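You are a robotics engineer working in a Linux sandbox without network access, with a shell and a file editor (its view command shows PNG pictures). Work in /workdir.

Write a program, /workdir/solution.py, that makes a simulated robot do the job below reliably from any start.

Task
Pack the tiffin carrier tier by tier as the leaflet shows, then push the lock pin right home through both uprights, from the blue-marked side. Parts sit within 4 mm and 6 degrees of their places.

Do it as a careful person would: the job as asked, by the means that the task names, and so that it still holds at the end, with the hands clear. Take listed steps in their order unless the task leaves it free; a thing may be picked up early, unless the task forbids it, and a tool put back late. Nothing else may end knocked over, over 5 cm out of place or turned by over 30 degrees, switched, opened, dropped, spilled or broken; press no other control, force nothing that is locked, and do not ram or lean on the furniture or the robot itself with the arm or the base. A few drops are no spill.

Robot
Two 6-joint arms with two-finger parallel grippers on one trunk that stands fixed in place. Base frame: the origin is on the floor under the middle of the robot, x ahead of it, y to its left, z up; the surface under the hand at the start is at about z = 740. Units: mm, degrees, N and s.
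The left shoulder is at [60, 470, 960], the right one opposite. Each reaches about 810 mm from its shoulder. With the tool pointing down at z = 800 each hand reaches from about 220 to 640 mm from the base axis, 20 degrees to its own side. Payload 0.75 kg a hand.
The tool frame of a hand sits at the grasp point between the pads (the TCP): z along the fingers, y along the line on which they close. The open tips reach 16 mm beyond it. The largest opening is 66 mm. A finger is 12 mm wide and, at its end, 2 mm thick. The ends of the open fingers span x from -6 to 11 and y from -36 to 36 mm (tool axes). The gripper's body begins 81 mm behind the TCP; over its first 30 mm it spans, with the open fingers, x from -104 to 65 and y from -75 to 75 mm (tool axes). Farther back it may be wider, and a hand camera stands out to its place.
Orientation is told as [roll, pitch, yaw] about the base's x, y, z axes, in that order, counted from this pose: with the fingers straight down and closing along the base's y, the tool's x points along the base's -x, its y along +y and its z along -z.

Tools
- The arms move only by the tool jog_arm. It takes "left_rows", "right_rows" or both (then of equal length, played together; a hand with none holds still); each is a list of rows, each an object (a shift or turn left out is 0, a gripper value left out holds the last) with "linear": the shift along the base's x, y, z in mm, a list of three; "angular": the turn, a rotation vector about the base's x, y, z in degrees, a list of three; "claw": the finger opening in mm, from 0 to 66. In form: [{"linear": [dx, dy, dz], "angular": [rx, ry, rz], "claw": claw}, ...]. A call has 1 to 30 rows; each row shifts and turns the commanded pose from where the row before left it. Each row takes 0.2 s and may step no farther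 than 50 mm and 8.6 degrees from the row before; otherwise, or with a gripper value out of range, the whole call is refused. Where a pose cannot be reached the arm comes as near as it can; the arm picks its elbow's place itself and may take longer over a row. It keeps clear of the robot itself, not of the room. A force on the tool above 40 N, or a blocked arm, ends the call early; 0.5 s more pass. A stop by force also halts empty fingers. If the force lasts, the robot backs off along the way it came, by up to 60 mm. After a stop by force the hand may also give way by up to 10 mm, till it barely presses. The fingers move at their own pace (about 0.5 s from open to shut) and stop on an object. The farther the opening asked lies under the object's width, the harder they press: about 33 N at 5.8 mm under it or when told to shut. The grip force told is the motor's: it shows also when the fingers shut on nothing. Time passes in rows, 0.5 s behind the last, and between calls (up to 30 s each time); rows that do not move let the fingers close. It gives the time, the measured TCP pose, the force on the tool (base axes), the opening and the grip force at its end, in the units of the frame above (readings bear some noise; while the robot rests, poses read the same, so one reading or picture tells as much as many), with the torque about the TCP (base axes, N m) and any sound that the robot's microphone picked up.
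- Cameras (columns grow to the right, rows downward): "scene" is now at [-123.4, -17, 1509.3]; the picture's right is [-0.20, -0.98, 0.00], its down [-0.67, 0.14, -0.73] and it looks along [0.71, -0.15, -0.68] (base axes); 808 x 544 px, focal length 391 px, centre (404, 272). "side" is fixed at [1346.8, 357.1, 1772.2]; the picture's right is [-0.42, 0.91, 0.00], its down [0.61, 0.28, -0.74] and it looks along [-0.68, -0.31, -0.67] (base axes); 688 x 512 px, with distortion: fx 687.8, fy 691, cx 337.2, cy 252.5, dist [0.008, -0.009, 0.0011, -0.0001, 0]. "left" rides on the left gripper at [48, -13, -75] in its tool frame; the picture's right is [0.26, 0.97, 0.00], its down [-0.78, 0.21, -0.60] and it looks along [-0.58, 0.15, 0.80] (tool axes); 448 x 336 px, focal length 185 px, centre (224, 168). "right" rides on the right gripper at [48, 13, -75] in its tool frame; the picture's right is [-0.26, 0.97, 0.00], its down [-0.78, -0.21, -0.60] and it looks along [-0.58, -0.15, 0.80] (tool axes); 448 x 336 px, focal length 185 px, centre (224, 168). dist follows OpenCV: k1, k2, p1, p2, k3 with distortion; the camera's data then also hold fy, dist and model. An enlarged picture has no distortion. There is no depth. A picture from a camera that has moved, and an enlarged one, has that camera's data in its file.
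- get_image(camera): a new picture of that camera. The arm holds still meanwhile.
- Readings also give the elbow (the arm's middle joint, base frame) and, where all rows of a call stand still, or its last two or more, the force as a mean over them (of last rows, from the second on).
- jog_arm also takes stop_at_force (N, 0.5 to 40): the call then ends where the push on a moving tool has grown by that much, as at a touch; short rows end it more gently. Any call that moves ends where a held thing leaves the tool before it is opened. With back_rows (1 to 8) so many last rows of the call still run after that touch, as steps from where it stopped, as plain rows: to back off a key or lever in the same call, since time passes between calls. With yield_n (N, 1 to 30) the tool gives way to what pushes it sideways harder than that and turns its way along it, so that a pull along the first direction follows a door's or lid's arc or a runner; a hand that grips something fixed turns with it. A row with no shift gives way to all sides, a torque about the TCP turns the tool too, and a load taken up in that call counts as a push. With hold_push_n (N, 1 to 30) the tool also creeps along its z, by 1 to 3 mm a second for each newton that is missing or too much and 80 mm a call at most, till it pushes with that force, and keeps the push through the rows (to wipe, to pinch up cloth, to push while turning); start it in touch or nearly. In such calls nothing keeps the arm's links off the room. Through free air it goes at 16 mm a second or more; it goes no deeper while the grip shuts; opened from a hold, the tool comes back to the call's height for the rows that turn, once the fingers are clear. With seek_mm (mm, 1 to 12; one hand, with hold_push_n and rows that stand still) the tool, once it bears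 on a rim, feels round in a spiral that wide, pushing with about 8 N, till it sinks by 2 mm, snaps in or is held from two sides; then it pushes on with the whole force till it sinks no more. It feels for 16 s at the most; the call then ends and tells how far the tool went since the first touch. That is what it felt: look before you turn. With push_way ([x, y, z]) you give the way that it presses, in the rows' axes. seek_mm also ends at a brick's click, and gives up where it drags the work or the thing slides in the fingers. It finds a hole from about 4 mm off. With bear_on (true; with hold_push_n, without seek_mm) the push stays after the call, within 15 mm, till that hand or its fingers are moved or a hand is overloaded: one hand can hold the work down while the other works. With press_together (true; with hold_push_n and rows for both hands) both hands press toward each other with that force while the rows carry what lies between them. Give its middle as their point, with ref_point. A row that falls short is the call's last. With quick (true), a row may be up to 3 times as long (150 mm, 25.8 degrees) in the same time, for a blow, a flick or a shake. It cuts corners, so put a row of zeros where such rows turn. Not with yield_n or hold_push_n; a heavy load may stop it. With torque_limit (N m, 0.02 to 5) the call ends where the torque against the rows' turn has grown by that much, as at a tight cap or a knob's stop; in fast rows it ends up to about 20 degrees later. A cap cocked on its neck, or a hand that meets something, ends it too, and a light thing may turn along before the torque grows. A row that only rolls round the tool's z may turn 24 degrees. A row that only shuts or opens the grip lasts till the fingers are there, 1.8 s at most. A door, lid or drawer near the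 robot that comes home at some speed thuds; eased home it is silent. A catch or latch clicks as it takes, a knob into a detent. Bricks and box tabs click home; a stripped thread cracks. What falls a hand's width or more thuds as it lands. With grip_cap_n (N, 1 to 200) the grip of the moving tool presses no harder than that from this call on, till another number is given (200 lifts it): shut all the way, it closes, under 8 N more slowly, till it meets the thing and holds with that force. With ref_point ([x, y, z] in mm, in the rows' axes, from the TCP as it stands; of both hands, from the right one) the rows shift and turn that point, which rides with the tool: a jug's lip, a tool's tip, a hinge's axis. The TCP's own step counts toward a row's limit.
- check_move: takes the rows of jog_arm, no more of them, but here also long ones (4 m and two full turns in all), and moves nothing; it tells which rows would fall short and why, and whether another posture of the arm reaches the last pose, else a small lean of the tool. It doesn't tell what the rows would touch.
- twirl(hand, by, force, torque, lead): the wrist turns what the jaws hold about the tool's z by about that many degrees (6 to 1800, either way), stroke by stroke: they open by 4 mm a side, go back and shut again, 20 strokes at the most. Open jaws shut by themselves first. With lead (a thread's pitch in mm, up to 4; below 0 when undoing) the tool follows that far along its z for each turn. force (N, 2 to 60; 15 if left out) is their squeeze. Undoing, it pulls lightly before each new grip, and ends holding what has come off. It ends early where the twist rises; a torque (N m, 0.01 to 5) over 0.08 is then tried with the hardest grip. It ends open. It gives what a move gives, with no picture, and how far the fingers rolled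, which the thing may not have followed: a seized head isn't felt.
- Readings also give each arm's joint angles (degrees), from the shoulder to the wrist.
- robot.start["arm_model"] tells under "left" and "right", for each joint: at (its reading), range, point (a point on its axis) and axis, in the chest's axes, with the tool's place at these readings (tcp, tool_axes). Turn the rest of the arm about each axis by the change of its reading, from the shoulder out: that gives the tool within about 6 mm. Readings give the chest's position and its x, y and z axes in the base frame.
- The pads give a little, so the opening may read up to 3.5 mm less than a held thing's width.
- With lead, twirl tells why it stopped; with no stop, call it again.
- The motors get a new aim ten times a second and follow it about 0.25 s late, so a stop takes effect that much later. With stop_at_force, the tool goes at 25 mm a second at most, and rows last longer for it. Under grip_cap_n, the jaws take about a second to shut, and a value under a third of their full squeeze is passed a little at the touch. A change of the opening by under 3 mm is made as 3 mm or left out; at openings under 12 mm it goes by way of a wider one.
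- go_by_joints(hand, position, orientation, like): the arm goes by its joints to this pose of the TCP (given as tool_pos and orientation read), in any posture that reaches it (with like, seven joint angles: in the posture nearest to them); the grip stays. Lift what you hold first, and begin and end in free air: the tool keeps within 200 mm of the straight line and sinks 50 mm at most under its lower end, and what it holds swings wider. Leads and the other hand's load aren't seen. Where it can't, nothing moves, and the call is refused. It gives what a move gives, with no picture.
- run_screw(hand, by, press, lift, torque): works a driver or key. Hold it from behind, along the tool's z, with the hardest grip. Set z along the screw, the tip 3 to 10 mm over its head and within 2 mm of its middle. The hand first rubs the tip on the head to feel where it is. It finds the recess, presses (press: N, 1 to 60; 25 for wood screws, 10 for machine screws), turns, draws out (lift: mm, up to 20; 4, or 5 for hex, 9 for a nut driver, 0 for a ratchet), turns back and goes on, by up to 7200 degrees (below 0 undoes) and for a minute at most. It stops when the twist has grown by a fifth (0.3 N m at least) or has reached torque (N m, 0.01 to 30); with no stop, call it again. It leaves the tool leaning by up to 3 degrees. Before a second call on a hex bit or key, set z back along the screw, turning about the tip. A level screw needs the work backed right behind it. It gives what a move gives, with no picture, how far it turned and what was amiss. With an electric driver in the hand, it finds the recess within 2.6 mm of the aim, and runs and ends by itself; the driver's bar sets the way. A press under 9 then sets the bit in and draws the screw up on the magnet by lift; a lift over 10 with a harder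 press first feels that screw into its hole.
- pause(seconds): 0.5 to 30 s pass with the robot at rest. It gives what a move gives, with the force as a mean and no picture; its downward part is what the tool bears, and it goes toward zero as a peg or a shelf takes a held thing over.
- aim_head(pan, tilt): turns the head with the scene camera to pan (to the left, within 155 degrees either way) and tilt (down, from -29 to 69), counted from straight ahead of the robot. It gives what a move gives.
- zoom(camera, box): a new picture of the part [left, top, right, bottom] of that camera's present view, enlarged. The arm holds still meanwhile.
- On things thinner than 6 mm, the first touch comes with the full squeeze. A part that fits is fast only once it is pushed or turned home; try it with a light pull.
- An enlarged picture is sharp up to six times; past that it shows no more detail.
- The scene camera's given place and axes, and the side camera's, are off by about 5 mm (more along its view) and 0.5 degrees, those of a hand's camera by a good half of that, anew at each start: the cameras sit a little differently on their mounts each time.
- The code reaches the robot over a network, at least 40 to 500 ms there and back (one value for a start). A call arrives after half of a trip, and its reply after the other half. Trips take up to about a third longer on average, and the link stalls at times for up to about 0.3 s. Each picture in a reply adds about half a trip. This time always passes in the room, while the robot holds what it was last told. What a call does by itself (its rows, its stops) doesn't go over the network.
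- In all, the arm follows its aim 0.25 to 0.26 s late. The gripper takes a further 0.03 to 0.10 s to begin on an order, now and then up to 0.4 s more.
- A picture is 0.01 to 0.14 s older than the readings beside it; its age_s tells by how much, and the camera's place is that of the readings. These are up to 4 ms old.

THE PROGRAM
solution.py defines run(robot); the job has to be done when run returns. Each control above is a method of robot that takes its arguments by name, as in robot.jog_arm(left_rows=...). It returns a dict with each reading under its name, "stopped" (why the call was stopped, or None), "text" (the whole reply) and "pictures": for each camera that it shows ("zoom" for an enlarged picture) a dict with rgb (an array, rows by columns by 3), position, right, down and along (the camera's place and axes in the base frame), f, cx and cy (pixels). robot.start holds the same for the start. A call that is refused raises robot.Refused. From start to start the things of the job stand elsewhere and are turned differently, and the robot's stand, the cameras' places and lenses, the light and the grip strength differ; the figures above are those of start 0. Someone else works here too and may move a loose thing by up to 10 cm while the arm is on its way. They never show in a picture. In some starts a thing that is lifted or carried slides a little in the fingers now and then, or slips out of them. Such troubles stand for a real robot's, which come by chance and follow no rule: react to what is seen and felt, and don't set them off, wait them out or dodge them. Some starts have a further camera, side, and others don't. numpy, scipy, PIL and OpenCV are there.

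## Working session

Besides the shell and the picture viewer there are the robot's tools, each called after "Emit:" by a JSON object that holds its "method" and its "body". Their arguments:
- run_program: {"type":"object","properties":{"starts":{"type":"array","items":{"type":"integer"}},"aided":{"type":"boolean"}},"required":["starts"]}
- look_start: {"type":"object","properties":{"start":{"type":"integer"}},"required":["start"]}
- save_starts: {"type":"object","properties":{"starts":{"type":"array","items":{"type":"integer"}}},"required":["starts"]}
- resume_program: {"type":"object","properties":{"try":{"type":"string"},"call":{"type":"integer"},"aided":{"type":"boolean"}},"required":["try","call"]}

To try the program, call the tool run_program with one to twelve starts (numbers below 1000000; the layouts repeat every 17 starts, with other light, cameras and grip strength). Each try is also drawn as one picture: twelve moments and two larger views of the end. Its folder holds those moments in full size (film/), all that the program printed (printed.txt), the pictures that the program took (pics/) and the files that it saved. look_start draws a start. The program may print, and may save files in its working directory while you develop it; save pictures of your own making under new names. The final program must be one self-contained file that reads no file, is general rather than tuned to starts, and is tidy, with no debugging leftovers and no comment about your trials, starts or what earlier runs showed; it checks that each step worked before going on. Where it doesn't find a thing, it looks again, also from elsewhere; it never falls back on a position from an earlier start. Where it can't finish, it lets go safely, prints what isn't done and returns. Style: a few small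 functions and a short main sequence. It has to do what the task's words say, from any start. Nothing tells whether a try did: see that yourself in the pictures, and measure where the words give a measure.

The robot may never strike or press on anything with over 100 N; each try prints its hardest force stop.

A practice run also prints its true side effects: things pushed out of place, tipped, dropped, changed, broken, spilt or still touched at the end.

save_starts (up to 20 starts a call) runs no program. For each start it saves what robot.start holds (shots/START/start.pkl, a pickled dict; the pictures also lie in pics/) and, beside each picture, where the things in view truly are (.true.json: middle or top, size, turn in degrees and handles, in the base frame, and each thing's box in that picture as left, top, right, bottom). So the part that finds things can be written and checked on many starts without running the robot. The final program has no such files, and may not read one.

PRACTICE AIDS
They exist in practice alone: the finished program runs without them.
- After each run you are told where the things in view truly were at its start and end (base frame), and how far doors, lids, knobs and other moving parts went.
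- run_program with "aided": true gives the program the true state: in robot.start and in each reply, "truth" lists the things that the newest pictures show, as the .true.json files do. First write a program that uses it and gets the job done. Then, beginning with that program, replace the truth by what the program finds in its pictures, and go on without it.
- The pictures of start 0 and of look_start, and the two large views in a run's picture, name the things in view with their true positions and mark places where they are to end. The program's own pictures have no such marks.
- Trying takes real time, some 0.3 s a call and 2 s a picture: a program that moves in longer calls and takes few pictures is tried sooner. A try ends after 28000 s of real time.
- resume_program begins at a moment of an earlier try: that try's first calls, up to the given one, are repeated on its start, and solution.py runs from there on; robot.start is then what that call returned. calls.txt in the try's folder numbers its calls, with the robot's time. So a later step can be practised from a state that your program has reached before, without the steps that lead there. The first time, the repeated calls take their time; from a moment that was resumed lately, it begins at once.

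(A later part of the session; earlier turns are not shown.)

View /workdir/runs/031_start72/film.png

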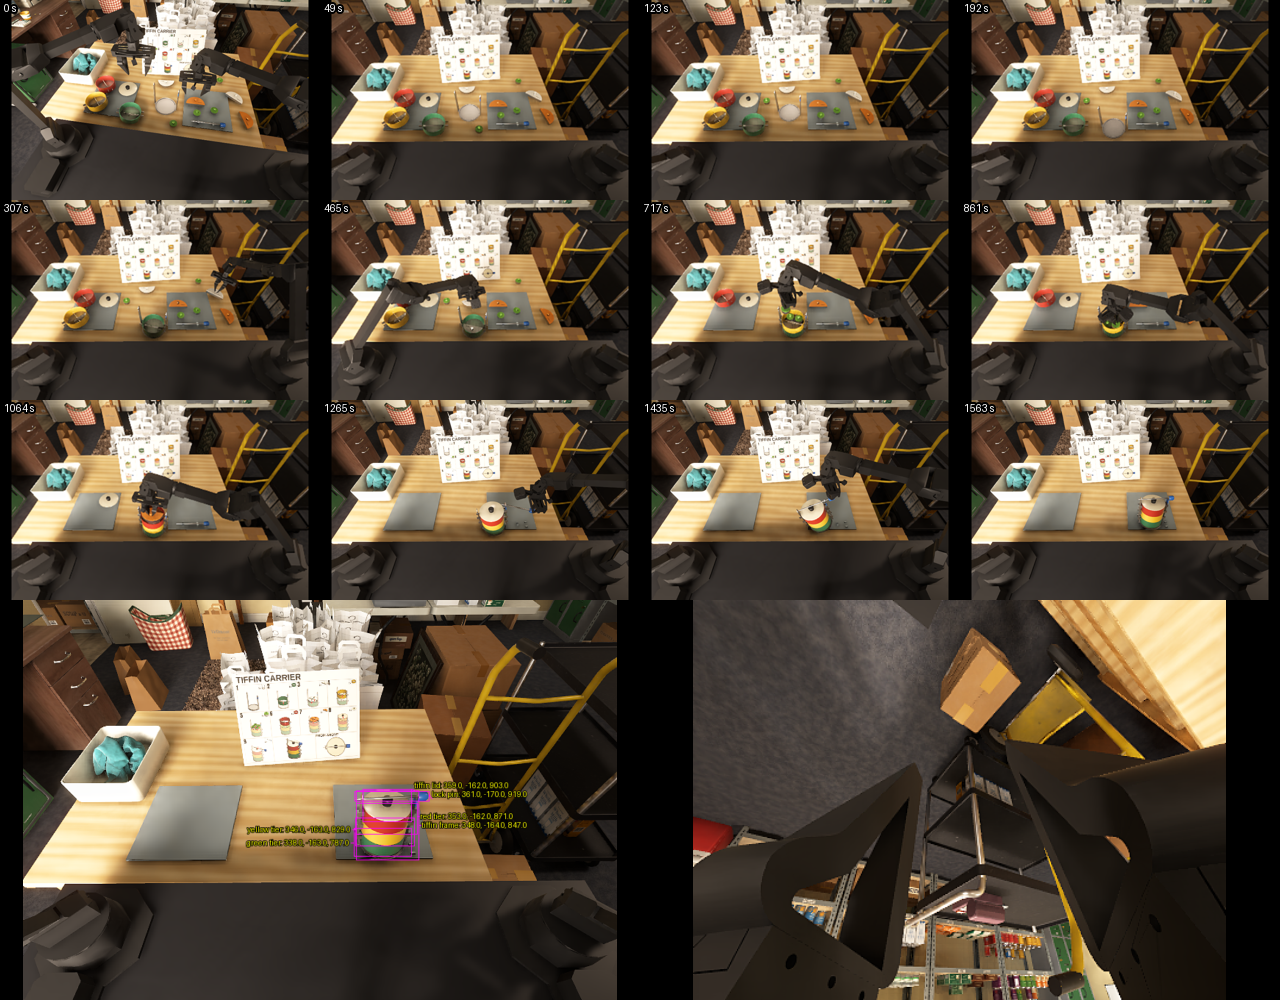

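```bash
cd /workdir && awk '$1>=600 && $1<=700' runs/031_start72/log.txt | cut -c1-210 | grep -v 'choose\|tight'
```

```text
600 1178  move right 5 to [ 315.5 -254.4  773.3] miss [ 0.6  0.6 -0.6] [ 0.3 -0.  -0.1] q [ 40.  22. 123.   1.  37. -51.] F [0.7, 0.0, 3.1] o 39.8
601 1178    right/lock pin True sc 0.81 n 132 d [ 0.2  0.2  0.2 -0.  -0.   0. ] err [ 1.8 -4.5  0.1] h-0.9 l0.1/90
602 1180  claw 0 22.8
603 1182  move right 5 to [ 312.8 -254.7  796.4] miss [-1.9 -0.9 -1.4] [-0.2 -0.  -0.1] q [ 40.  18. 123.   1.  41. -52.] F [0.7, 0.2, -5.6] o 22.8
604 1182    right/lock pin True sc 0.83 n 132 d [0.6 0.1 0.1 0.  0.1 0. ] err [ 1.6 -4.7 -0.3] h-84.8 l0.2/90
604 1182 PLAN ('0.2', 'lock pin', 'right', 'lean 0', 24, array([ 312.8, -254.7,  784.7]), array([279.7, -39.6, 904.1]), '75', 'in') cpu 0
604 1182 PUT_IN lock pin
605 1187  move right 11 to [ 233.8 -211.9  943.7] miss [-1.6 -2.3 -2.8] [ 0.   0.4 -0.5] q [ 56.  -3. 117.   1.  69. -21.] F [0.7, -0.4, -5.7] o 22.8
606 1187    right/lock pin True sc 0.84 n 132 d [ 0.1 -0.  -0.2 -0.  -0.  -0. ] err [ 1.8 -4.3  0.1] h-69.1 l0.6/91
607 1187    right/frame True sc 0.77 n 193 d [-0.5 -0.1 -1.   0.3 -0.   0. ] err [ 2.4 -4.   0.1] h0.4 l0.2/0
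607 1187    right/red tier True sc 0.73 n 78 d [-2.2 -0.2 -1.1 -0.1 -0.1 -0. ] err [ 1.8 -4.4 -0.4] h-0.4 l0.2/0
607 1187    right/lock pin True sc 0.84 n 132 d [ 0.2 -0.1 -0.4 -0.  -0.1  0. ] err [ 2.3 -4.5  0.3] h-69.2 l0.5/91
608 1187    scene/frame True sc 0.77 n 238 d [ 0.1  0.1 -0.3  0.   0.1  0.2] err [ 2.2 -4.1  0.2] h0.5 l0.2/0
608 1187    scene/red tier True sc 0.78 n 129 d [ 0.7 -1.3  2.9  0.3 -0.6 -0.4] err [ 1.9 -4.6 -0.3] h-0.4 l0.2/0
608 1187    scene/lock pin True sc 0.72 n 102 d [ 0.4  0.5  0.7  0.   0.1 -0.2] err [ 2.6 -4.4  0.3] h-70.2 l0.5/91
609 1192  move right 4 to [ 235.7 -208.6  917.8] miss [0.6 1.3 1. ] [ 0.1 -0.   0.4] q [ 56.  -1. 119.   1.  63. -20.] F [2.1, -0.8, 2.0] o 22.8
609 1192 LINE_UP lock pin 160 1.0
610 1193  move right 2 to [ 238.5 -195.6  915.4] miss [-0.6 -1.1 -1.3] [-0.3  0.1  0.2] q [ 57.   2. 116.   1.  64. -20.] F [-2.4, -5.5, -0.7] o 22.8
611 1195  move right 1 to [ 238.6 -195.3  915.5] miss [-0.6 -0.8 -1.2] [-0.3  0.1  0.1] q [ 57.   2. 116.   1.  64. -20.] F [-3.4, -6.5, -2.3] o 22.8
612 1196  move right 1 to [ 238.9 -195.2  915.7] miss [-0.3 -0.8 -1.1] [-0.   0.1 -0.2] q [ 57.   2. 116.   1.  64. -20.] F [-2.6, -4.0, -1.7] o 22.8
613 1198  move right 1 to [ 239.  -195.   915.9] miss [-0.2 -0.6 -0.9] [-0.   0.1 -0.2] q [ 57.   2. 116.   1.  64. -20.] F [-2.8, -5.7, -3.2] o 22.8
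614 1198    right/frame True sc 0.79 n 204 d [-0.5 -0.1  0.2 -0.1  0.1 -0.1] err [ 2.4 -4.1  0.2] h0.3 l0.2/0
614 1198    right/red tier True sc 0.71 n 82 d [-0.4 -0.1  0.4 -0.3 -0.1  0.1] err [ 1.9 -4.6 -0.3] h-0.4 l0.2/0
614 1198    right/lock pin True sc 0.80 n 132 d [ 0.1 -0.  -0.3 -0.   0.1  0.1] err [ 2.4 -4.6 -0.1] h-71.4 l0.5/91
615 1198    scene/frame True sc 0.76 n 238 d [-0.   0.1 -0.4  0.1  0.2  0.2] err [ 2.3 -4.1  0.2] h0.5 l0.2/0
615 1198    scene/red tier True sc 0.77 n 131 d [ 0.7 -1.3  2.8  0.3 -0.5 -0.3] err [ 1.9 -4.6 -0.2] h-0.4 l0.2/0
615 1198    scene/lock pin True sc 0.69 n 97 d [-0.1 -0.1  1.4  0.   0.3  0.3] err [ 2.6 -4.9  0.2] h-71.2 l0.7/91
616 1202  move right 1 to [ 239.4 -193.7  917.3] miss [-0.   0.8  0.6] [ 0.  -0.   0.1] q [ 57.   2. 116.   1.  63. -20.] F [3.9, 4.3, -3.1] o 22.8
617 1202    right/frame True sc 0.76 n 206 d [ 0.  -0.2 -0.4  0.  -0.1  0. ] err [ 2.3 -4.1  0.3] h0.5 l0.2/0
617 1202    right/red tier True sc 0.74 n 81 d [-0.5 -0.   0.1 -0.2 -0.   0.1] err [ 1.8 -4.6 -0.2] h-0.2 l0.2/0
617 1202    right/lock pin True sc 0.79 n 132 d [ 0.2  0.  -0.3 -0.  -0.3 -0. ] err [ 2.3 -4.2  0.5] h-81.7 l0.1/90
618 1202    scene/frame True sc 0.76 n 238 d [-0.1  0.3 -0.9 -0.   0.1  0.1] err [ 2.2 -4.1  0.3] h0.6 l0.2/0
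618 1202    scene/red tier True sc 0.77 n 130 d [ 0.8 -1.3  2.8  0.3 -0.6 -0.5] err [ 1.9 -4.6 -0.2] h-0.3 l0.2/0
618 1202    scene/lock pin True sc 0.70 n 99 d [-0.3 -0.6 -0.4  0.   0.2  0.2] err [ 2.2 -4.3  0.5] h-81.6 l0.1/90
618 1202 LINE_UP lock pin 147 2
619 1205  move right 2 to [ 242.3 -181.3  917.1] miss [-0.4  0.5  0.4] [-0.2 -0.1  0.2] q [ 57.   4. 114.   1.  64. -19.] F [-2.3, -6.2, -0.6] o 22.8
620 1205    right/frame True sc 0.76 n 205 d [-0.1  0.3 -0.9  0.1 -0.3 -0. ] err [ 2.4 -4.1  0.3] h0.5 l0.3/0
620 1205    right/red tier True sc 0.79 n 80 d [-1.  -0.1 -0.3 -0.1  0.1  0.1] err [ 1.9 -4.6 -0.2] h-0.3 l0.2/0
620 1205    right/lock pin True sc 0.73 n 127 d [ 0.2  0.  -0.3 -0.  -0.3 -0.1] err [ 2.2 -5.   0.6] h-79.7 l0.4/90
621 1205    scene/frame True sc 0.76 n 232 d [-0.   0.1 -0.6 -0.   0.1  0. ] err [ 2.2 -4.1  0.3] h0.6 l0.2/0
621 1205    scene/red tier True sc 0.78 n 129 d [ 0.8 -1.4  2.8  0.2 -0.6 -0.4] err [ 1.8 -4.6 -0.2] h-0.3 l0.2/0
621 1205    scene/lock pin True sc 0.65 n 94 d [ 0.2 -0.4 -0.2  0.   0.3  0.2] err [ 2.2 -4.8  0.3] h-79.7 l0.3/90
621 1205 LINE_UP lock pin 100 2
622 1210  move right 6 to [ 255.  -137.1  917.4] miss [ 0.7 -0.7  0.8] [ 0.2 -0.3 -0.2] q [ 59.  11. 103.   1.  67. -17.] F [-3.9, -6.8, -1.1] o 22.8
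623 1210    right/frame True sc 0.84 n 188 d [-0.2 -0.1 -0.5 -0.1  0.1  0. ] err [ 2.3 -4.2  0.3] h0.5 l0.3/0
623 1210    right/red tier True sc 0.82 n 75 d [-0.6  0.   0.4 -0.2  0.1  0.1] err [ 1.9 -4.6 -0.1] h-0.3 l0.2/0
623 1210    right/lock pin True sc 0.84 n 116 d [ 0.   0.1 -0.   0.   0.3 -0.1] err [ 2.5 -4.5  0.2] h-80.4 l0.3/90
624 1210    scene/frame True sc 0.74 n 232 d [-0.2  0.1 -0.4  0.1  0.2  0. ] err [ 2.2 -4.1  0.4] h0.6 l0.2/0
624 1210    scene/red tier True sc 0.77 n 126 d [ 0.8 -1.3  2.5  0.2 -0.6 -0.5] err [ 1.9 -4.6 -0.1] h-0.4 l0.2/0
624 1210    scene/lock pin True sc 0.63 n 82 d [ 0.8  0.4  0.7  0.  -0.1 -0. ] err [ 2.6 -4.1  0.1] h-80.5 l0.3/90
624 1210 LINE_UP lock pin 50 2
625 1214  move right 7 to [266.2 -87.7 916.7] miss [-0.6  0.4  0.2] [-0.3  0.3  0.1] q [ 61.  20.  91.   1.  71. -15.] F [-2.8, -7.2, -0.7] o 22.8
626 1214    right/frame True sc 0.72 n 141 d [-1.   0.7 -1.2  0.3  0.1  0.1] err [ 2.3 -4.1  0.3] h0.5 l0.3/0
626 1214    right/red tier True sc 0.85 n 55 d [-0.9 -0.  -0.5  0.  -0.1  0. ] err [ 1.9 -4.6 -0.1] h-0.3 l0.2/0
626 1214    right/lock pin True sc 0.74 n 121 d [-0.1  0.1 -0.1 -0.  -0.1  0.1] err [ 1.7 -3.4  0.2] h-68.6 l0.7/91
627 1214    scene/frame True sc 0.75 n 232 d [-0.2  0.1 -0.4  0.1  0.2  0. ] err [ 2.3 -4.1  0.4] h0.6 l0.2/0
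627 1214    scene/red tier True sc 0.76 n 127 d [ 0.7 -0.9  1.9  0.2 -0.6 -0.4] err [ 1.9 -4.6 -0.1] h-0.4 l0.2/0
627 1214    scene/lock pin True sc 0.67 n 77 d [ 0.1 -1.6 -1.3  0.   0.1  0.2] err [ 1.8 -4.4  0.4] h-68.5 l0.8/91
627 1214 LINE_UP lock pin 22 1.0
628 1218  move right 4 to [275.3 -61.8 917.3] miss [ 1.3 -0.9  1.1] [-0.   0.1 -0. ] q [ 62.  25.  83.   1.  74. -15.] F [-4.3, -9.9, -1.8] o 22.8
629 1220  move right 1 to [275.2 -61.  917.3] miss [ 1.1 -0.1  1. ] [ 0.  -0.1  0.1] q [ 62.  25.  83.   1.  74. -14.] F [-3.8, -10.1, -2.0] o 22.8
630 1221  move right 1 to [275.1 -60.  917.4] miss [1.  0.9 1.2] [ 0.  -0.2 -0. ] q [ 62.  25.  83.   1.  74. -14.] F [1.5, 1.0, 1.3] o 22.8
631 1223  move right 1 to [274.9 -60.  917.1] miss [0.8 0.9 0.9] [ 0.  -0.2 -0. ] q [ 62.  25.  83.   1.  74. -14.] F [1.3, 1.4, 1.1] o 22.8
632 1223    right/frame True sc 0.66 n 147 d [-0.2 -1.2 -0.2 -0.4  0.1  0. ] err [ 2.3 -4.1  0.3] h0.5 l0.3/0
632 1223    right/red tier None sc 0.00 n 0 d [ 0. -0.  0.  0.  0.  0.] err [ 1.9 -4.6 -0.1] h-0.3 l0.2/0
632 1223    right/lock pin True sc 0.85 n 124 d [-0.1  0.1  0.1  0.   0.4 -0.1] err [ 2.8 -3.4  0.9] h-80.6 l0.5/90
633 1223    scene/frame True sc 0.70 n 213 d [-0.2  0.2 -0.7 -0.   0.2  0.1] err [ 2.3 -4.1  0.3] h0.6 l0.3/0
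633 1223    scene/red tier True sc 0.76 n 119 d [ 0.9 -1.4  3.   0.3 -0.6 -0.4] err [ 1.9 -4.6 -0.1] h-0.4 l0.2/0
633 1223    scene/lock pin True sc 0.64 n 66 d [ 0.5 -5.5 -7.8  0.   0.4  0.3] err [ 2.6 -3.4  0.6] h-80.4 l0.7/90
634 1226  move right 1 to [275.5 -61.4 915.9] miss [ 1.4 -0.4 -0.3] [-0.1 -0.  -0.3] q [ 62.  24.  84.   1.  73. -15.] F [5.5, 10.8, -1.1] o 22.8
635 1228  move right 1 to [273.1 -61.3 915.9] miss [-0.9 -0.4 -0.4] [ 0.4  0.3 -0.1] q [ 62.  24.  84.   1.  73. -14.] F [5.0, 7.2, -2.6] o 22.8
636 1229  move right 1 to [275.  -61.6 916.1] miss [ 1.  -0.7 -0.1] [-0.1 -0.1  0.3] q [ 62.  24.  84.   1.  73. -15.] F [3.7, 8.9, -1.0] o 22.8
637 1231  move right 1 to [273.5 -61.3 917.4] miss [-0.5 -0.3  1.1] [ 0.2  0.1 -0.3] q [ 62.  24.  84.   1.  73. -15.] F [-0.5, -1.4, -5.1] o 22.8
638 1231    right/frame True sc 0.65 n 148 d [ 0.  -0.2 -0.6 -0.1  0.   0.1] err [ 2.3 -4.1  0.3] h0.5 l0.3/0
638 1231    right/red tier None sc 0.00 n 0 d [ 0.  0.  0. -0. -0.  0.] err [ 1.9 -4.6 -0.2] h-0.3 l0.2/0
638 1231    right/lock pin True sc 0.84 n 124 d [-0.1  0.   0.2  0.   0.1 -0.1] err [ 2.  -3.5  0.2] h-82.3 l0.5/90
639 1231    scene/frame True sc 0.68 n 229 d [-0.2  0.3 -0.9 -0.2  0.1  0.3] err [ 2.2 -4.1  0.3] h0.7 l0.3/0
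639 1231    scene/red tier True sc 0.74 n 117 d [ 0.7 -1.3  2.6  0.2 -0.5 -0.4] err [ 1.9 -4.6 -0.2] h-0.3 l0.3/0
639 1231    scene/lock pin True sc 0.67 0.56 n 58 d [ 0.3 -4.7 -6.   0.   4.  -2.3] err [ 12.7  -8.5 -16.8] h-82.3 l6.9/91
640 1235  move right 3 to [273.9 -63.4 919.5] miss [ 6.1 -2.7 -4.8] [0.1 0.6 0.7] q [ 61.  20.  90.   3.  65. -20.] F [6.9, 11.8, -5.3] o 22.5
641 1237  move right 2 to [269.1 -62.7 919.6] miss [ 1.2 -2.  -4.8] [-0.1  0.7  0.1] q [ 62.  20.  90.   3.  65. -20.] F [9.5, 11.2, -7.8] o 22.5
642 1238  move right 1 to [267.2 -62.3 919.6] miss [-0.7 -1.6 -4.8] [-0.1  0.8  0.2] q [ 62.  20.  90.   3.  65. -19.] F [4.0, 2.8, -11.7] o 22.5
643 1240  move right 1 to [266.1 -60.2 921.5] miss [-1.8  0.5 -2.8] [-0.2  0.2  0.1] q [ 62.  20.  90.   3.  65. -20.] F [5.4, 7.3, -10.1] o 22.5
644 1240    right/frame True sc 0.65 0.51 n 218 d [ 1.3 -4.2 -0.   0.1 -0.7 -3.7] err [ 2.1 -3.9 -0.7] h-0.2 l0.5/1
644 1240    right/red tier None sc 0.00 n 0 d [ 0. -0.  0. -0. -0.  0.] err [ 1.6 -4.3 -1.1] h-0.0 l0.5/1
644 1240    right/lock pin True sc 0.73 n 113 d [ 0.   6.2  7.7 -0.1 -0.   3.6] err [ 1.4 -4.2  5.4] h-65.2 l0.2/93
645 1240    scene/frame True sc 0.75 n 225 d [ 0.8 -0.3  0.7  0.1 -0.3 -0.1] err [ 2.1 -4.3 -0.7] h0.7 l0.7/1
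645 1240    scene/red tier True sc 0.76 n 118 d [ 0.9 -2.2  4.2  0.3 -1.  -0.4] err [ 2.8 -4.2 -1.1] h-0.3 l0.9/1
645 1240    scene/lock pin True sc 0.58 n 84 d [ 1.4  0.5 -1.1 -0.1  0.8  1.2] err [ 1.9 -3.2  2.6] h-63.7 l0.9/93
646 1244  move right 3 to [256.5 -56.8 919.6] miss [-5.9  1.7  1.5] [-0.3 -0.  -0.8] q [ 64.  19.  91.   2.  64. -11.] F [4.3, 8.8, -4.7] o 22.5
647 1246  move right 1 to [257.  -57.2 919.3] miss [-5.5  1.2  1.2] [-0.2 -0.1 -0.6] q [ 64.  19.  91.   2.  64. -11.] F [-6.6, -10.0, -3.3] o 22.5
648 1247  move right 1 to [259.  -57.1 919.1] miss [-3.6  1.3  1. ] [-0.3 -0.2 -0.3] q [ 63.  20.  91.   2.  64. -11.] F [-7.8, -8.9, -3.4] o 22.5
649 1249  move right 1 to [260.6 -57.  919.1] miss [-2.   1.4  1. ] [ 0.   0.  -0.2] q [ 63.  20.  91.   2.  64. -10.] F [-7.0, -10.0, -2.8] o 22.5
650 1249    right/frame True sc 0.67 n 167 d [-0.9 -2.  -1.   0.   0.6 -1.7] err [ 3.7 -4.   0.6] h0.3 l0.8/0
650 1249    right/red tier None sc 0.00 n 0 d [ 0. -0.  0. -0. -0. -0.] err [ 3.2 -4.3  0.1] h0.4 l0.8/0
650 1249    right/lock pin True sc 0.69 n 110 d [-0.3  0.1 -0.1 -0.   0.6  0.6] err [ 4.  -2.2  1.7] h-73.5 l1.8/92
651 1249    scene/frame True sc 0.70 n 249 d [-0.3 -1.6 -0.7 -0.1  0.8 -0.2] err [ 2.7 -3.8  0.6] h0.2 l0.6/0
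651 1249    scene/red tier True sc 0.75 n 110 d [ 2.2 -2.7  4.5  0.3 -0.5 -0.6] err [ 2.1 -4.4  0.1] h0.1 l0.7/0
651 1249    scene/lock pin True sc 0.60 0.52 n 28 d [ 9.7  0.1  0.5  0.  11.5 -6.6] err [ 16.2   1.9 -18.4] h-80.8 l12.3/92
651 1249 PRINT Looking again: the lock pin cannot be lined up
651 1249 REGROUP
652 1249    right/lock pin True sc 0.60 0.40 0.40 n 83 d [-8.3  5.8 19.7  0.1 -2.6  4.9] err [3.3 4.  5.8] h-75.8 l9.6/92
652 1249 PARK
652 1249 PARK
653 1255  move right 7 to [263.7 -59.8 948.4] miss [  2.8  -2.7 -10.3] [0.2 1.  0.4] q [ 63.  18.  87.   2.  70. -10.] F [-0.1, 5.8, -16.6] o 22.5
654 1260  move right 17 to [ 318.8 -255.5  891.6] miss [ 4.5 -1.1  1.7] [ 0.8 -0.4  0.1] q [ 39.   5. 118.   1.  58. -52.] F [-0.7, -1.9, 2.3] o 22.5
655 1260    scene/frame False sc 0.12 0.08 0.04 n 266 d [-17.7 -23.6  -9.6   0.5  -0.4   2.8] err [-12.4  99.  -13.5] h-28.0 l0.6/9
656 1260    find scene frame [294.3  41.  739.3] x1 False sc 0.32 0.32 0.31 n 228 d [-0.2 -0.4 -0.1  0.1  0.  -0.1] 
658 1260    scene/frame True sc 0.75 0.68 0.61 n 254 d [-0.1 -1.6  8.2  1.  -0.1 -0.2] err [ 5.4 -5.  -8.1] h0.7 l8.6/9
658 1260 SURVEY missing [] fences 1884
658 1260 PLAN ('0.1', 'lock pin', 'right', 'lean 16', 24, array([ 316.4, -246.3,  893. ]), array([ 324.5, -132.5,  921.2]), '99', 'in') cpu 0
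658 1260 PUT_IN lock pin
659 1273  move right 9 to [ 354.1 -312.8  977.2] miss [-0.5  0.3  2.6] [ 0.9 -0.4  0. ] q [ 23.  -3. 110.  10.  73. -80.] F [0.4, 2.1, -4.7] o 22.8
660 1273    right/lock pin True sc 0.56 0.54 0.53 n 99 d [-9.1 -1.5 -9.4 -0.  -6.8  1.1] err [ 1.   2.6 -1.8] h-122.2 l8.6/85
661 1273    right/frame True sc 0.80 n 127 d [ 1.7 -5.8  8.4 -0.7  0.1 -0.6] err [ 3.2 -4.3 -3.5] h-0.0 l8.8/9
661 1273    right/red tier True sc 0.74 n 56 d [-5.6 -0.4  0.1  0.2 -0.1  0.3] err [ 3.4 -7.4 -1.2] h0.2 l8.8/9
661 1273    right/lock pin True sc 0.52 0.51 0.51 n 104 d [-0.4  0.1  0.4  0.  -1.1 -0. ] err [ 2.4  1.8 -1.9] h-122.3 l8.1/85
662 1273    scene/frame True sc 0.77 n 248 d [-0.2 -0.2  0.5  0.3  0.3  0.1] err [ 2.1 -4.1 -2. ] h0.2 l8.6/9
662 1273    scene/red tier True sc 0.77 n 140 d [-2.4 -4.8  8.4  0.2 -0.5 -0.1] err [ 3.1 -6.4 -1.4] h0.2 l9.0/9
662 1273    scene/lock pin True sc 0.87 0.28 n 129 d [ -6.2  -3.6 -19.2  -0.  -12.2   0.9] err [ 5.2 -5.5 -3.5] h-121.6 l3.8/85
663 1279  move right 5 to [ 343.1 -298.1  967.9] miss [-0.   0.3 -1.4] [0.1 0.1 0.2] q [ 33.   0. 108.  -3.  77. -64.] F [-5.6, -5.1, -2.1] o 22.5
663 1279 LINE_UP lock pin 160 1.0
664 1280  move right 2 to [ 339.9 -283.   965.6] miss [-1.1 -0.2 -1.2] [-0.   0.2  0.1] q [ 36.   2. 107.  -3.  77. -62.] F [-5.3, -6.0, -1.9] o 22.5
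665 1282  move right 1 to [ 341.1 -282.6  966. ] miss [ 0.   0.1 -0.8] [-0.1  0.1  0. ] q [ 36.   2. 106.  -3.  77. -62.] F [-6.2, -3.9, -1.5] o 22.5
666 1283  move right 1 to [ 341.5 -282.9  968.6] miss [ 0.4 -0.2  1.8] [ 0.2 -0.1  0.2] q [ 36.   1. 106.  -3.  77. -62.] F [-0.9, 0.4, -6.0] o 22.5
667 1285  move right 1 to [ 341.2 -282.8  966.1] miss [ 0.1 -0.1 -0.7] [-0.2 -0.   0. ] q [ 36.   2. 106.  -3.  77. -62.] F [1.2, -1.4, 2.1] o 22.5
668 1285    right/frame True sc 0.76 n 209 d [-0.1 -0.5  0.4 -0.1  0.2  0.2] err [ 2.5 -4.1 -2.6] h0.2 l8.8/9
668 1285    right/red tier True sc 0.82 n 77 d [-1.4 -0.4  0.7 -0.1 -0.6  0.3] err [ 2.8 -7.2 -0.8] h0.4 l9.0/9
668 1285    right/lock pin True sc 0.84 n 123 d [ 3.   1.8  1.4 -0.  -0.9  0.7] err [ 2.4 -3.9 -0.8] h-38.3 l8.3/98
669 1285    scene/frame True sc 0.75 n 251 d [ 0.5 -0.4  0.5  0.1  0.5 -0. ] err [ 1.8 -4.5 -1.5] h0.3 l8.7/9
669 1285    scene/red tier True sc 0.76 n 141 d [-2.2 -4.4  7.5  0.2 -0.3 -0.2] err [ 2.6 -6.9 -0.5] h0.3 l9.0/9
669 1285    scene/lock pin True sc 0.88 n 121 d [-2.  -2.6 -4.  -0.   0.1  0. ] err [ 1.9 -4.   0.3] h-38.4 l8.3/98
670 1289  move right 1 to [ 342.1 -284.5  965.4] miss [-0.4 -0.2 -0.9] [-0.   0.   0.1] q [ 36.   2. 106.  -3.  77. -62.] F [-4.7, -5.7, -2.4] o 22.5
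671 1290  move right 1 to [ 342.4 -284.3  966.1] miss [-0.1  0.  -0.2] [-0.   0.2  0.1] q [ 36.   2. 106.  -4.  78. -61.] F [-5.5, -5.0, -1.8] o 22.5
672 1290    right/frame True sc 0.78 n 205 d [ 0.6  0.1 -1.2  0.  -0.2 -0.2] err [ 1.9 -3.7 -1.9] h-0.0 l9.0/9
672 1290    right/red tier True sc 0.86 n 77 d [-2.8 -0.4 -0.9 -0.3 -0.3  0.2] err [ 2.4 -6.7 -0.6] h0.2 l9.2/9
672 1290    right/lock pin True sc 0.78 n 123 d [ 0.3 -0.1 -0.6 -0.  -0.5 -0. ] err [ 1.7 -4.4  0.1] h-37.0 l8.7/99
673 1290    scene/frame True sc 0.77 n 254 d [ 0.6 -0.2  0.2  0.   0.6  0.1] err [ 1.6 -4.3 -1.2] h0.2 l8.8/9
673 1290    scene/red tier True sc 0.75 n 144 d [-2.  -4.5  7.7  0.2 -0.1 -0.1] err [ 2.2 -6.7 -0. ] h0.2 l9.0/9
673 1290    scene/lock pin True sc 0.84 n 122 d [0.4 1.  1.8 0.  0.4 0.1] err [ 1.5 -4.5  0.3] h-36.9 l8.9/99
673 1290 LINE_UP lock pin 147 2
674 1294  move right 2 to [ 340.2 -272.1  965.2] miss [ 0.2 -0.8  0.2] [-0.1 -0.1  0. ] q [ 38.   3. 105.  -3.  78. -60.] F [-6.3, -5.1, -2.0] o 22.5
675 1294    right/frame True sc 0.80 n 206 d [ 0.3 -0.6 -0.6 -0.1  0.2  0.1] err [ 1.6 -3.9 -1.2] h0.1 l8.8/9
675 1294    right/red tier True sc 0.80 n 76 d [-4.2 -0.2 -1.2 -0.2 -0.4  0.2] err [ 2.1 -6.7  0.2] h0.3 l9.0/9
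675 1294    right/lock pin True sc 0.83 n 118 d [ 0.4 -0.1 -0.6  0.   0.3 -0.2] err [ 1.8 -4.5  0.3] h-36.1 l9.3/99
676 1294    scene/frame True sc 0.75 n 248 d [ 0.7  0.3 -0.8  0.1  0.5  0. ] err [ 1.3 -4.3 -0.6] h0.2 l8.8/9
676 1294    scene/red tier True sc 0.75 n 145 d [-2.1 -4.   7.1  0.2 -0.1 -0.1] err [ 1.9 -6.6  0.5] h0.3 l9.0/9
676 1294    scene/lock pin True sc 0.84 n 119 d [-0.1  0.1  0.3  0.   0.2 -0. ] err [ 1.6 -4.5  0.6] h-36.1 l9.4/99
676 1294 LINE_UP lock pin 100 2
677 1299  move right 6 to [ 333.2 -225.8  958.4] miss [-0.3 -0.2  0.5] [-0.  -0.1 -0. ] q [ 43.   8. 100.  -3.  78. -54.] F [-5.6, -5.8, -1.7] o 22.5
678 1299    right/frame True sc 0.81 n 179 d [-0.3  0.  -0.6 -0.1  0.3  0.1] err [ 1.6 -3.9 -0.7] h0.2 l8.7/9
678 1299    right/red tier True sc 0.81 n 78 d [-2.  -0.4  0.  -0.3 -0.3  0.2] err [ 2.1 -6.8  0.7] h0.4 l8.8/9
678 1299    right/lock pin True sc 0.85 n 108 d [ 0.3 -0.1 -0.4 -0.  -0.1  0. ] err [ 2.2 -4.1 -0.1] h-37.8 l8.9/99
679 1299    scene/frame True sc 0.73 n 245 d [ 0.8 -0.3  0.1  0.   0.2 -0.3] err [ 1.4 -4.3 -0.4] h0.2 l8.7/9
679 1299    scene/red tier True sc 0.71 n 141 d [-2.  -4.6  7.4  0.2 -0.2 -0.1] err [ 2.  -6.6  0.6] h0.3 l9.0/9
679 1299    scene/lock pin True sc 0.77 n 117 d [-0.5 -0.9 -0.9  0.   0.2 -0. ] err [ 1.9 -4.1  0.1] h-37.9 l9.0/99
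679 1299 LINE_UP lock pin 50 2
680 1303  move right 7 to [ 327.1 -176.3  950.3] miss [0.4 0.5 0.2] [ 0.2 -0.1  0. ] q [ 49.  14.  93.  -2.  79. -49.] F [-5.2, -6.9, -2.1] o 22.5
681 1303    right/frame True sc 0.80 n 138 d [ 0.3  0.5 -1.3  0.2  0.1 -0.1] err [ 1.3 -3.8 -0.7] h0.1 l8.8/9
681 1303    right/red tier True sc 0.72 n 38 d [-1.9 -0.2 -0.7  0.1 -0.1  0.1] err [ 1.7 -6.7  0.6] h0.2 l8.9/9
681 1303    right/lock pin True sc 0.68 n 109 d [ 0.2  0.  -0.4  0.   0.1 -0. ] err [ 1.1 -4.3  0.1] h-38.9 l8.8/99
682 1303    scene/frame True sc 0.73 n 251 d [ 0.7  0.1 -0.6 -0.1  0.4  0. ] err [ 1.1 -4.3 -0.3] h0.1 l8.7/9
682 1303    scene/red tier True sc 0.71 n 143 d [-1.9 -4.2  7.2  0.1 -0.2 -0. ] err [ 1.7 -6.5  0.9] h0.2 l8.9/9
682 1303    scene/lock pin True sc 0.69 n 117 d [-0.4 -0.6 -0.6  0.  -0.  -0.1] err [ 1.2 -4.3  0.5] h-38.9 l8.8/99
682 1303 LINE_UP lock pin 22 1.0
683 1307  move right 4 to [ 322.6 -148.5  946.2] miss [0.2 1.  0.2] [-0.1 -0.3 -0.1] q [ 52.  17.  89.  -2.  80. -46.] F [-5.7, -8.9, -2.1] o 22.5
684 1309  move right 1 to [ 322.6 -150.3  946.7] miss [ 0.3 -0.8  0.6] [-0.1  0.4 -0. ] q [ 52.  18.  89.  -2.  80. -46.] F [4.4, 5.4, -3.7] o 22.5
685 1309    right/frame True sc 0.71 n 156 d [-0.3 -0.3 -0.9 -0.2  0.3  0.1] err [ 1.4 -3.9 -0.4] h0.1 l8.7/9
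685 1309    right/red tier None sc 0.00 n 0 d [-0.  0.  0. -0. -0.  0.] err [ 2.1 -7.   0.8] h0.2 l8.7/9
685 1309    right/lock pin True sc 0.72 n 113 d [ 0.1  0.1 -0.1  0.   0.1 -0.1] err [ 2.  -3.6  0.7] h-37.0 l9.4/99
686 1309    scene/frame True sc 0.73 n 244 d [ 0.7 -0.  -0.3  0.1  0.1 -0. ] err [ 1.3 -4.4 -0.3] h0.1 l8.7/9
686 1309    scene/red tier True sc 0.70 n 140 d [-1.9 -4.7  7.5  0.2 -0.3 -0. ] err [ 1.8 -6.6  0.8] h0.2 l8.9/9
686 1309    scene/lock pin True sc 0.68 n 118 d [-0.7 -0.3 -0.7 -0.   0.  -0.1] err [ 1.6 -3.8  0.9] h-37.1 l9.5/99
686 1309 LINE_UP lock pin 9 1.2
687 1313  move right 2 to [ 321.6 -137.1  944.8] miss [ 0.8 -0.1  0.8] [-0.  -0.  -0.1] q [ 53.  19.  86.  -2.  81. -45.] F [-4.8, -7.5, -2.1] o 22.5
688 1313    right/frame True sc 0.68 n 178 d [-1.2  0.1 -0.8  0.   0.4  0. ] err [ 1.2 -3.9 -0.3] h0.1 l8.7/9
688 1313    right/red tier None sc 0.00 n 0 d [ 0.  0.  0.  0.  0. -0.] err [ 1.9 -7.   0.9] h0.2 l8.6/9
688 1313    right/lock pin True sc 0.78 n 108 d [ 0.1 -0.1 -0.2  0.   0.4 -0. ] err [ 1.6 -4.6  0.9] h-37.9 l9.2/99
689 1313    scene/frame True sc 0.73 n 238 d [ 0.8  0.1 -0.6 -0.   0.1 -0. ] err [ 1.2 -4.4 -0.2] h0.1 l8.6/9
689 1313    scene/red tier True sc 0.72 n 138 d [-1.9 -4.3  7.1  0.2 -0.3  0. ] err [ 1.7 -6.6  0.9] h0.2 l8.9/9
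689 1313    scene/lock pin True sc 0.67 n 113 d [-0.1 -0.2 -0.5 -0.   0.  -0.1] err [ 1.5 -4.4  1. ] h-37.9 l9.3/99
690 1317  move right 6 to [ 320.7 -126.9  943.3] miss [ 1.9 -2.5  1.2] [-0.1  0.7  0. ] q [ 54.  21.  84.  -2.  82. -45.] F [-5.5, -11.2, 0.8] o 22.5
691 1317    right/frame True sc 0.70 n 172 d [-0.2 -0.1  0.  -0.2 -0.   0.1] err [ 1.3 -4.4 -0.3] h0.2 l8.9/9
691 1317    right/red tier None sc 0.00 n 0 d [ 0. -0.  0. -0. -0. -0.] err [ 2.1 -8.4  0.9] h0.3 l8.9/9
691 1317    right/lock pin True sc 0.76 n 102 d [ 0.4 -0.2 -0.8  0.   0.9 -0.1] err [ 1.1 -4.4 -0.5] h-37.0 l10.4/99
692 1317    scene/frame True sc 0.70 n 234 d [ 0.4  0.4 -0.3  0.1 -0.4  0. ] err [ 1.4 -4.4 -0.2] h0.2 l9.2/9
692 1317    scene/red tier True sc 0.57 0.57 0.55 n 225 d [-3.  -2.7  5.7  0.8 -0.1  0.2] err [ 2.1 -6.7  0.6] h0.3 l9.6/9
692 1317    scene/lock pin True sc 0.69 n 104 d [-0.7  1.8  2.2 -0.  -0.4 -0.3] err [ 1.  -4.4  0.8] h-37.2 l10.2/99
692 1317 seated lock pin True [-1.5 -0.6  0.5 -0.   0.7 -0.3] TRUE [([307.0, -55.0, 843.0], -82.0, 9, [742.0, 944.0]), ([309.0, -48.0, 916.0], 135.0, 99, [889.0, 944.0])]
692 1317 LET_GO lock pin
693 1322  claw 42 41.5
694 1325  move right 9 to [ 319.8 -126.4  990.8] miss [-1.1  0.1  2. ] [ 0.2 -0.4 -0.4] q [ 54.  19.  78.  -2.  89. -45.] F [0.3, 0.0, -4.5] o 41.5
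695 1325    right/frame True sc 0.60 n 172 d [-0.8 -0.1 -0.3  0.2  1.  -0.1] err [ 1.3 -3.3  0.7] h-0.1 l8.6/9
695 1325    right/red tier True sc 0.74 n 61 d [-1.1  0.2  1.8 -0.  -0.6  0.6] err [ 1.8 -5.6  2.5] h0.4 l8.9/9
695 1325    right/lock pin True sc 0.82 n 123 d [-2.8  1.4 -2.2  0.  -2.8  0.3] err [ 1.  -3.8  3.1] h-64.0 l7.6/98
696 1325    scene/frame True sc 0.72 n 242 d [ 0.7  0.2 -2.2  0.   0.3 -0.2] err [ 0.6 -3.3  2.4] h0.1 l8.7/9
696 1325    scene/red tier True sc 0.59 n 130 d [-1.8 -2.   3.2  0.4 -0.7 -0.4] err [ 1.4 -5.1  1.8] h0.1 l9.1/9
696 1325    scene/lock pin True sc 0.66 n 135 d [-0.1 -2.2 -2.4  0.   0.6  0.4] err [ 0.5 -3.7  2.1] h-63.9 l8.4/98
696 1325 SEATED lock pin False [-2.8 -0.3 -1.6  0.  -0.7  0.1] TRUE [([307.0, -56.0, 842.0], -82.0, 9, [742.0, 943.0]), ([308.0, -51.0, 916.0], 162.0, 98, [888.0, 944.0])]
696 1325 PRINT Looking again: the lock pin is not seated
696 1325 REGROUP
696 1325 PARK
696 1325 PARK
698 1337  move right 40 to [ 206.1 -595.8 1089.3] miss [-2.7  4.7  0.5] [ 0.2 -0.3  0.5] q [-40. -38. 118.   1.  91.  -1.] F [1.5, -2.9, 3.8] o 41.5
699 1337    scene/frame True sc 0.72 n 237 d [ 0.8  0.7 -1.8 -0.   0.5  0. ] err [ 0.6 -2.6  1.9] h0.0 l9.0/9
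700 1337    scene/lock pin True sc 0.72 n 140 d [-0.3 -1.6 -1.9  0.   0.2  0.1] err [ 0.5 -3.8  2. ] h-63.9 l8.5/98
```

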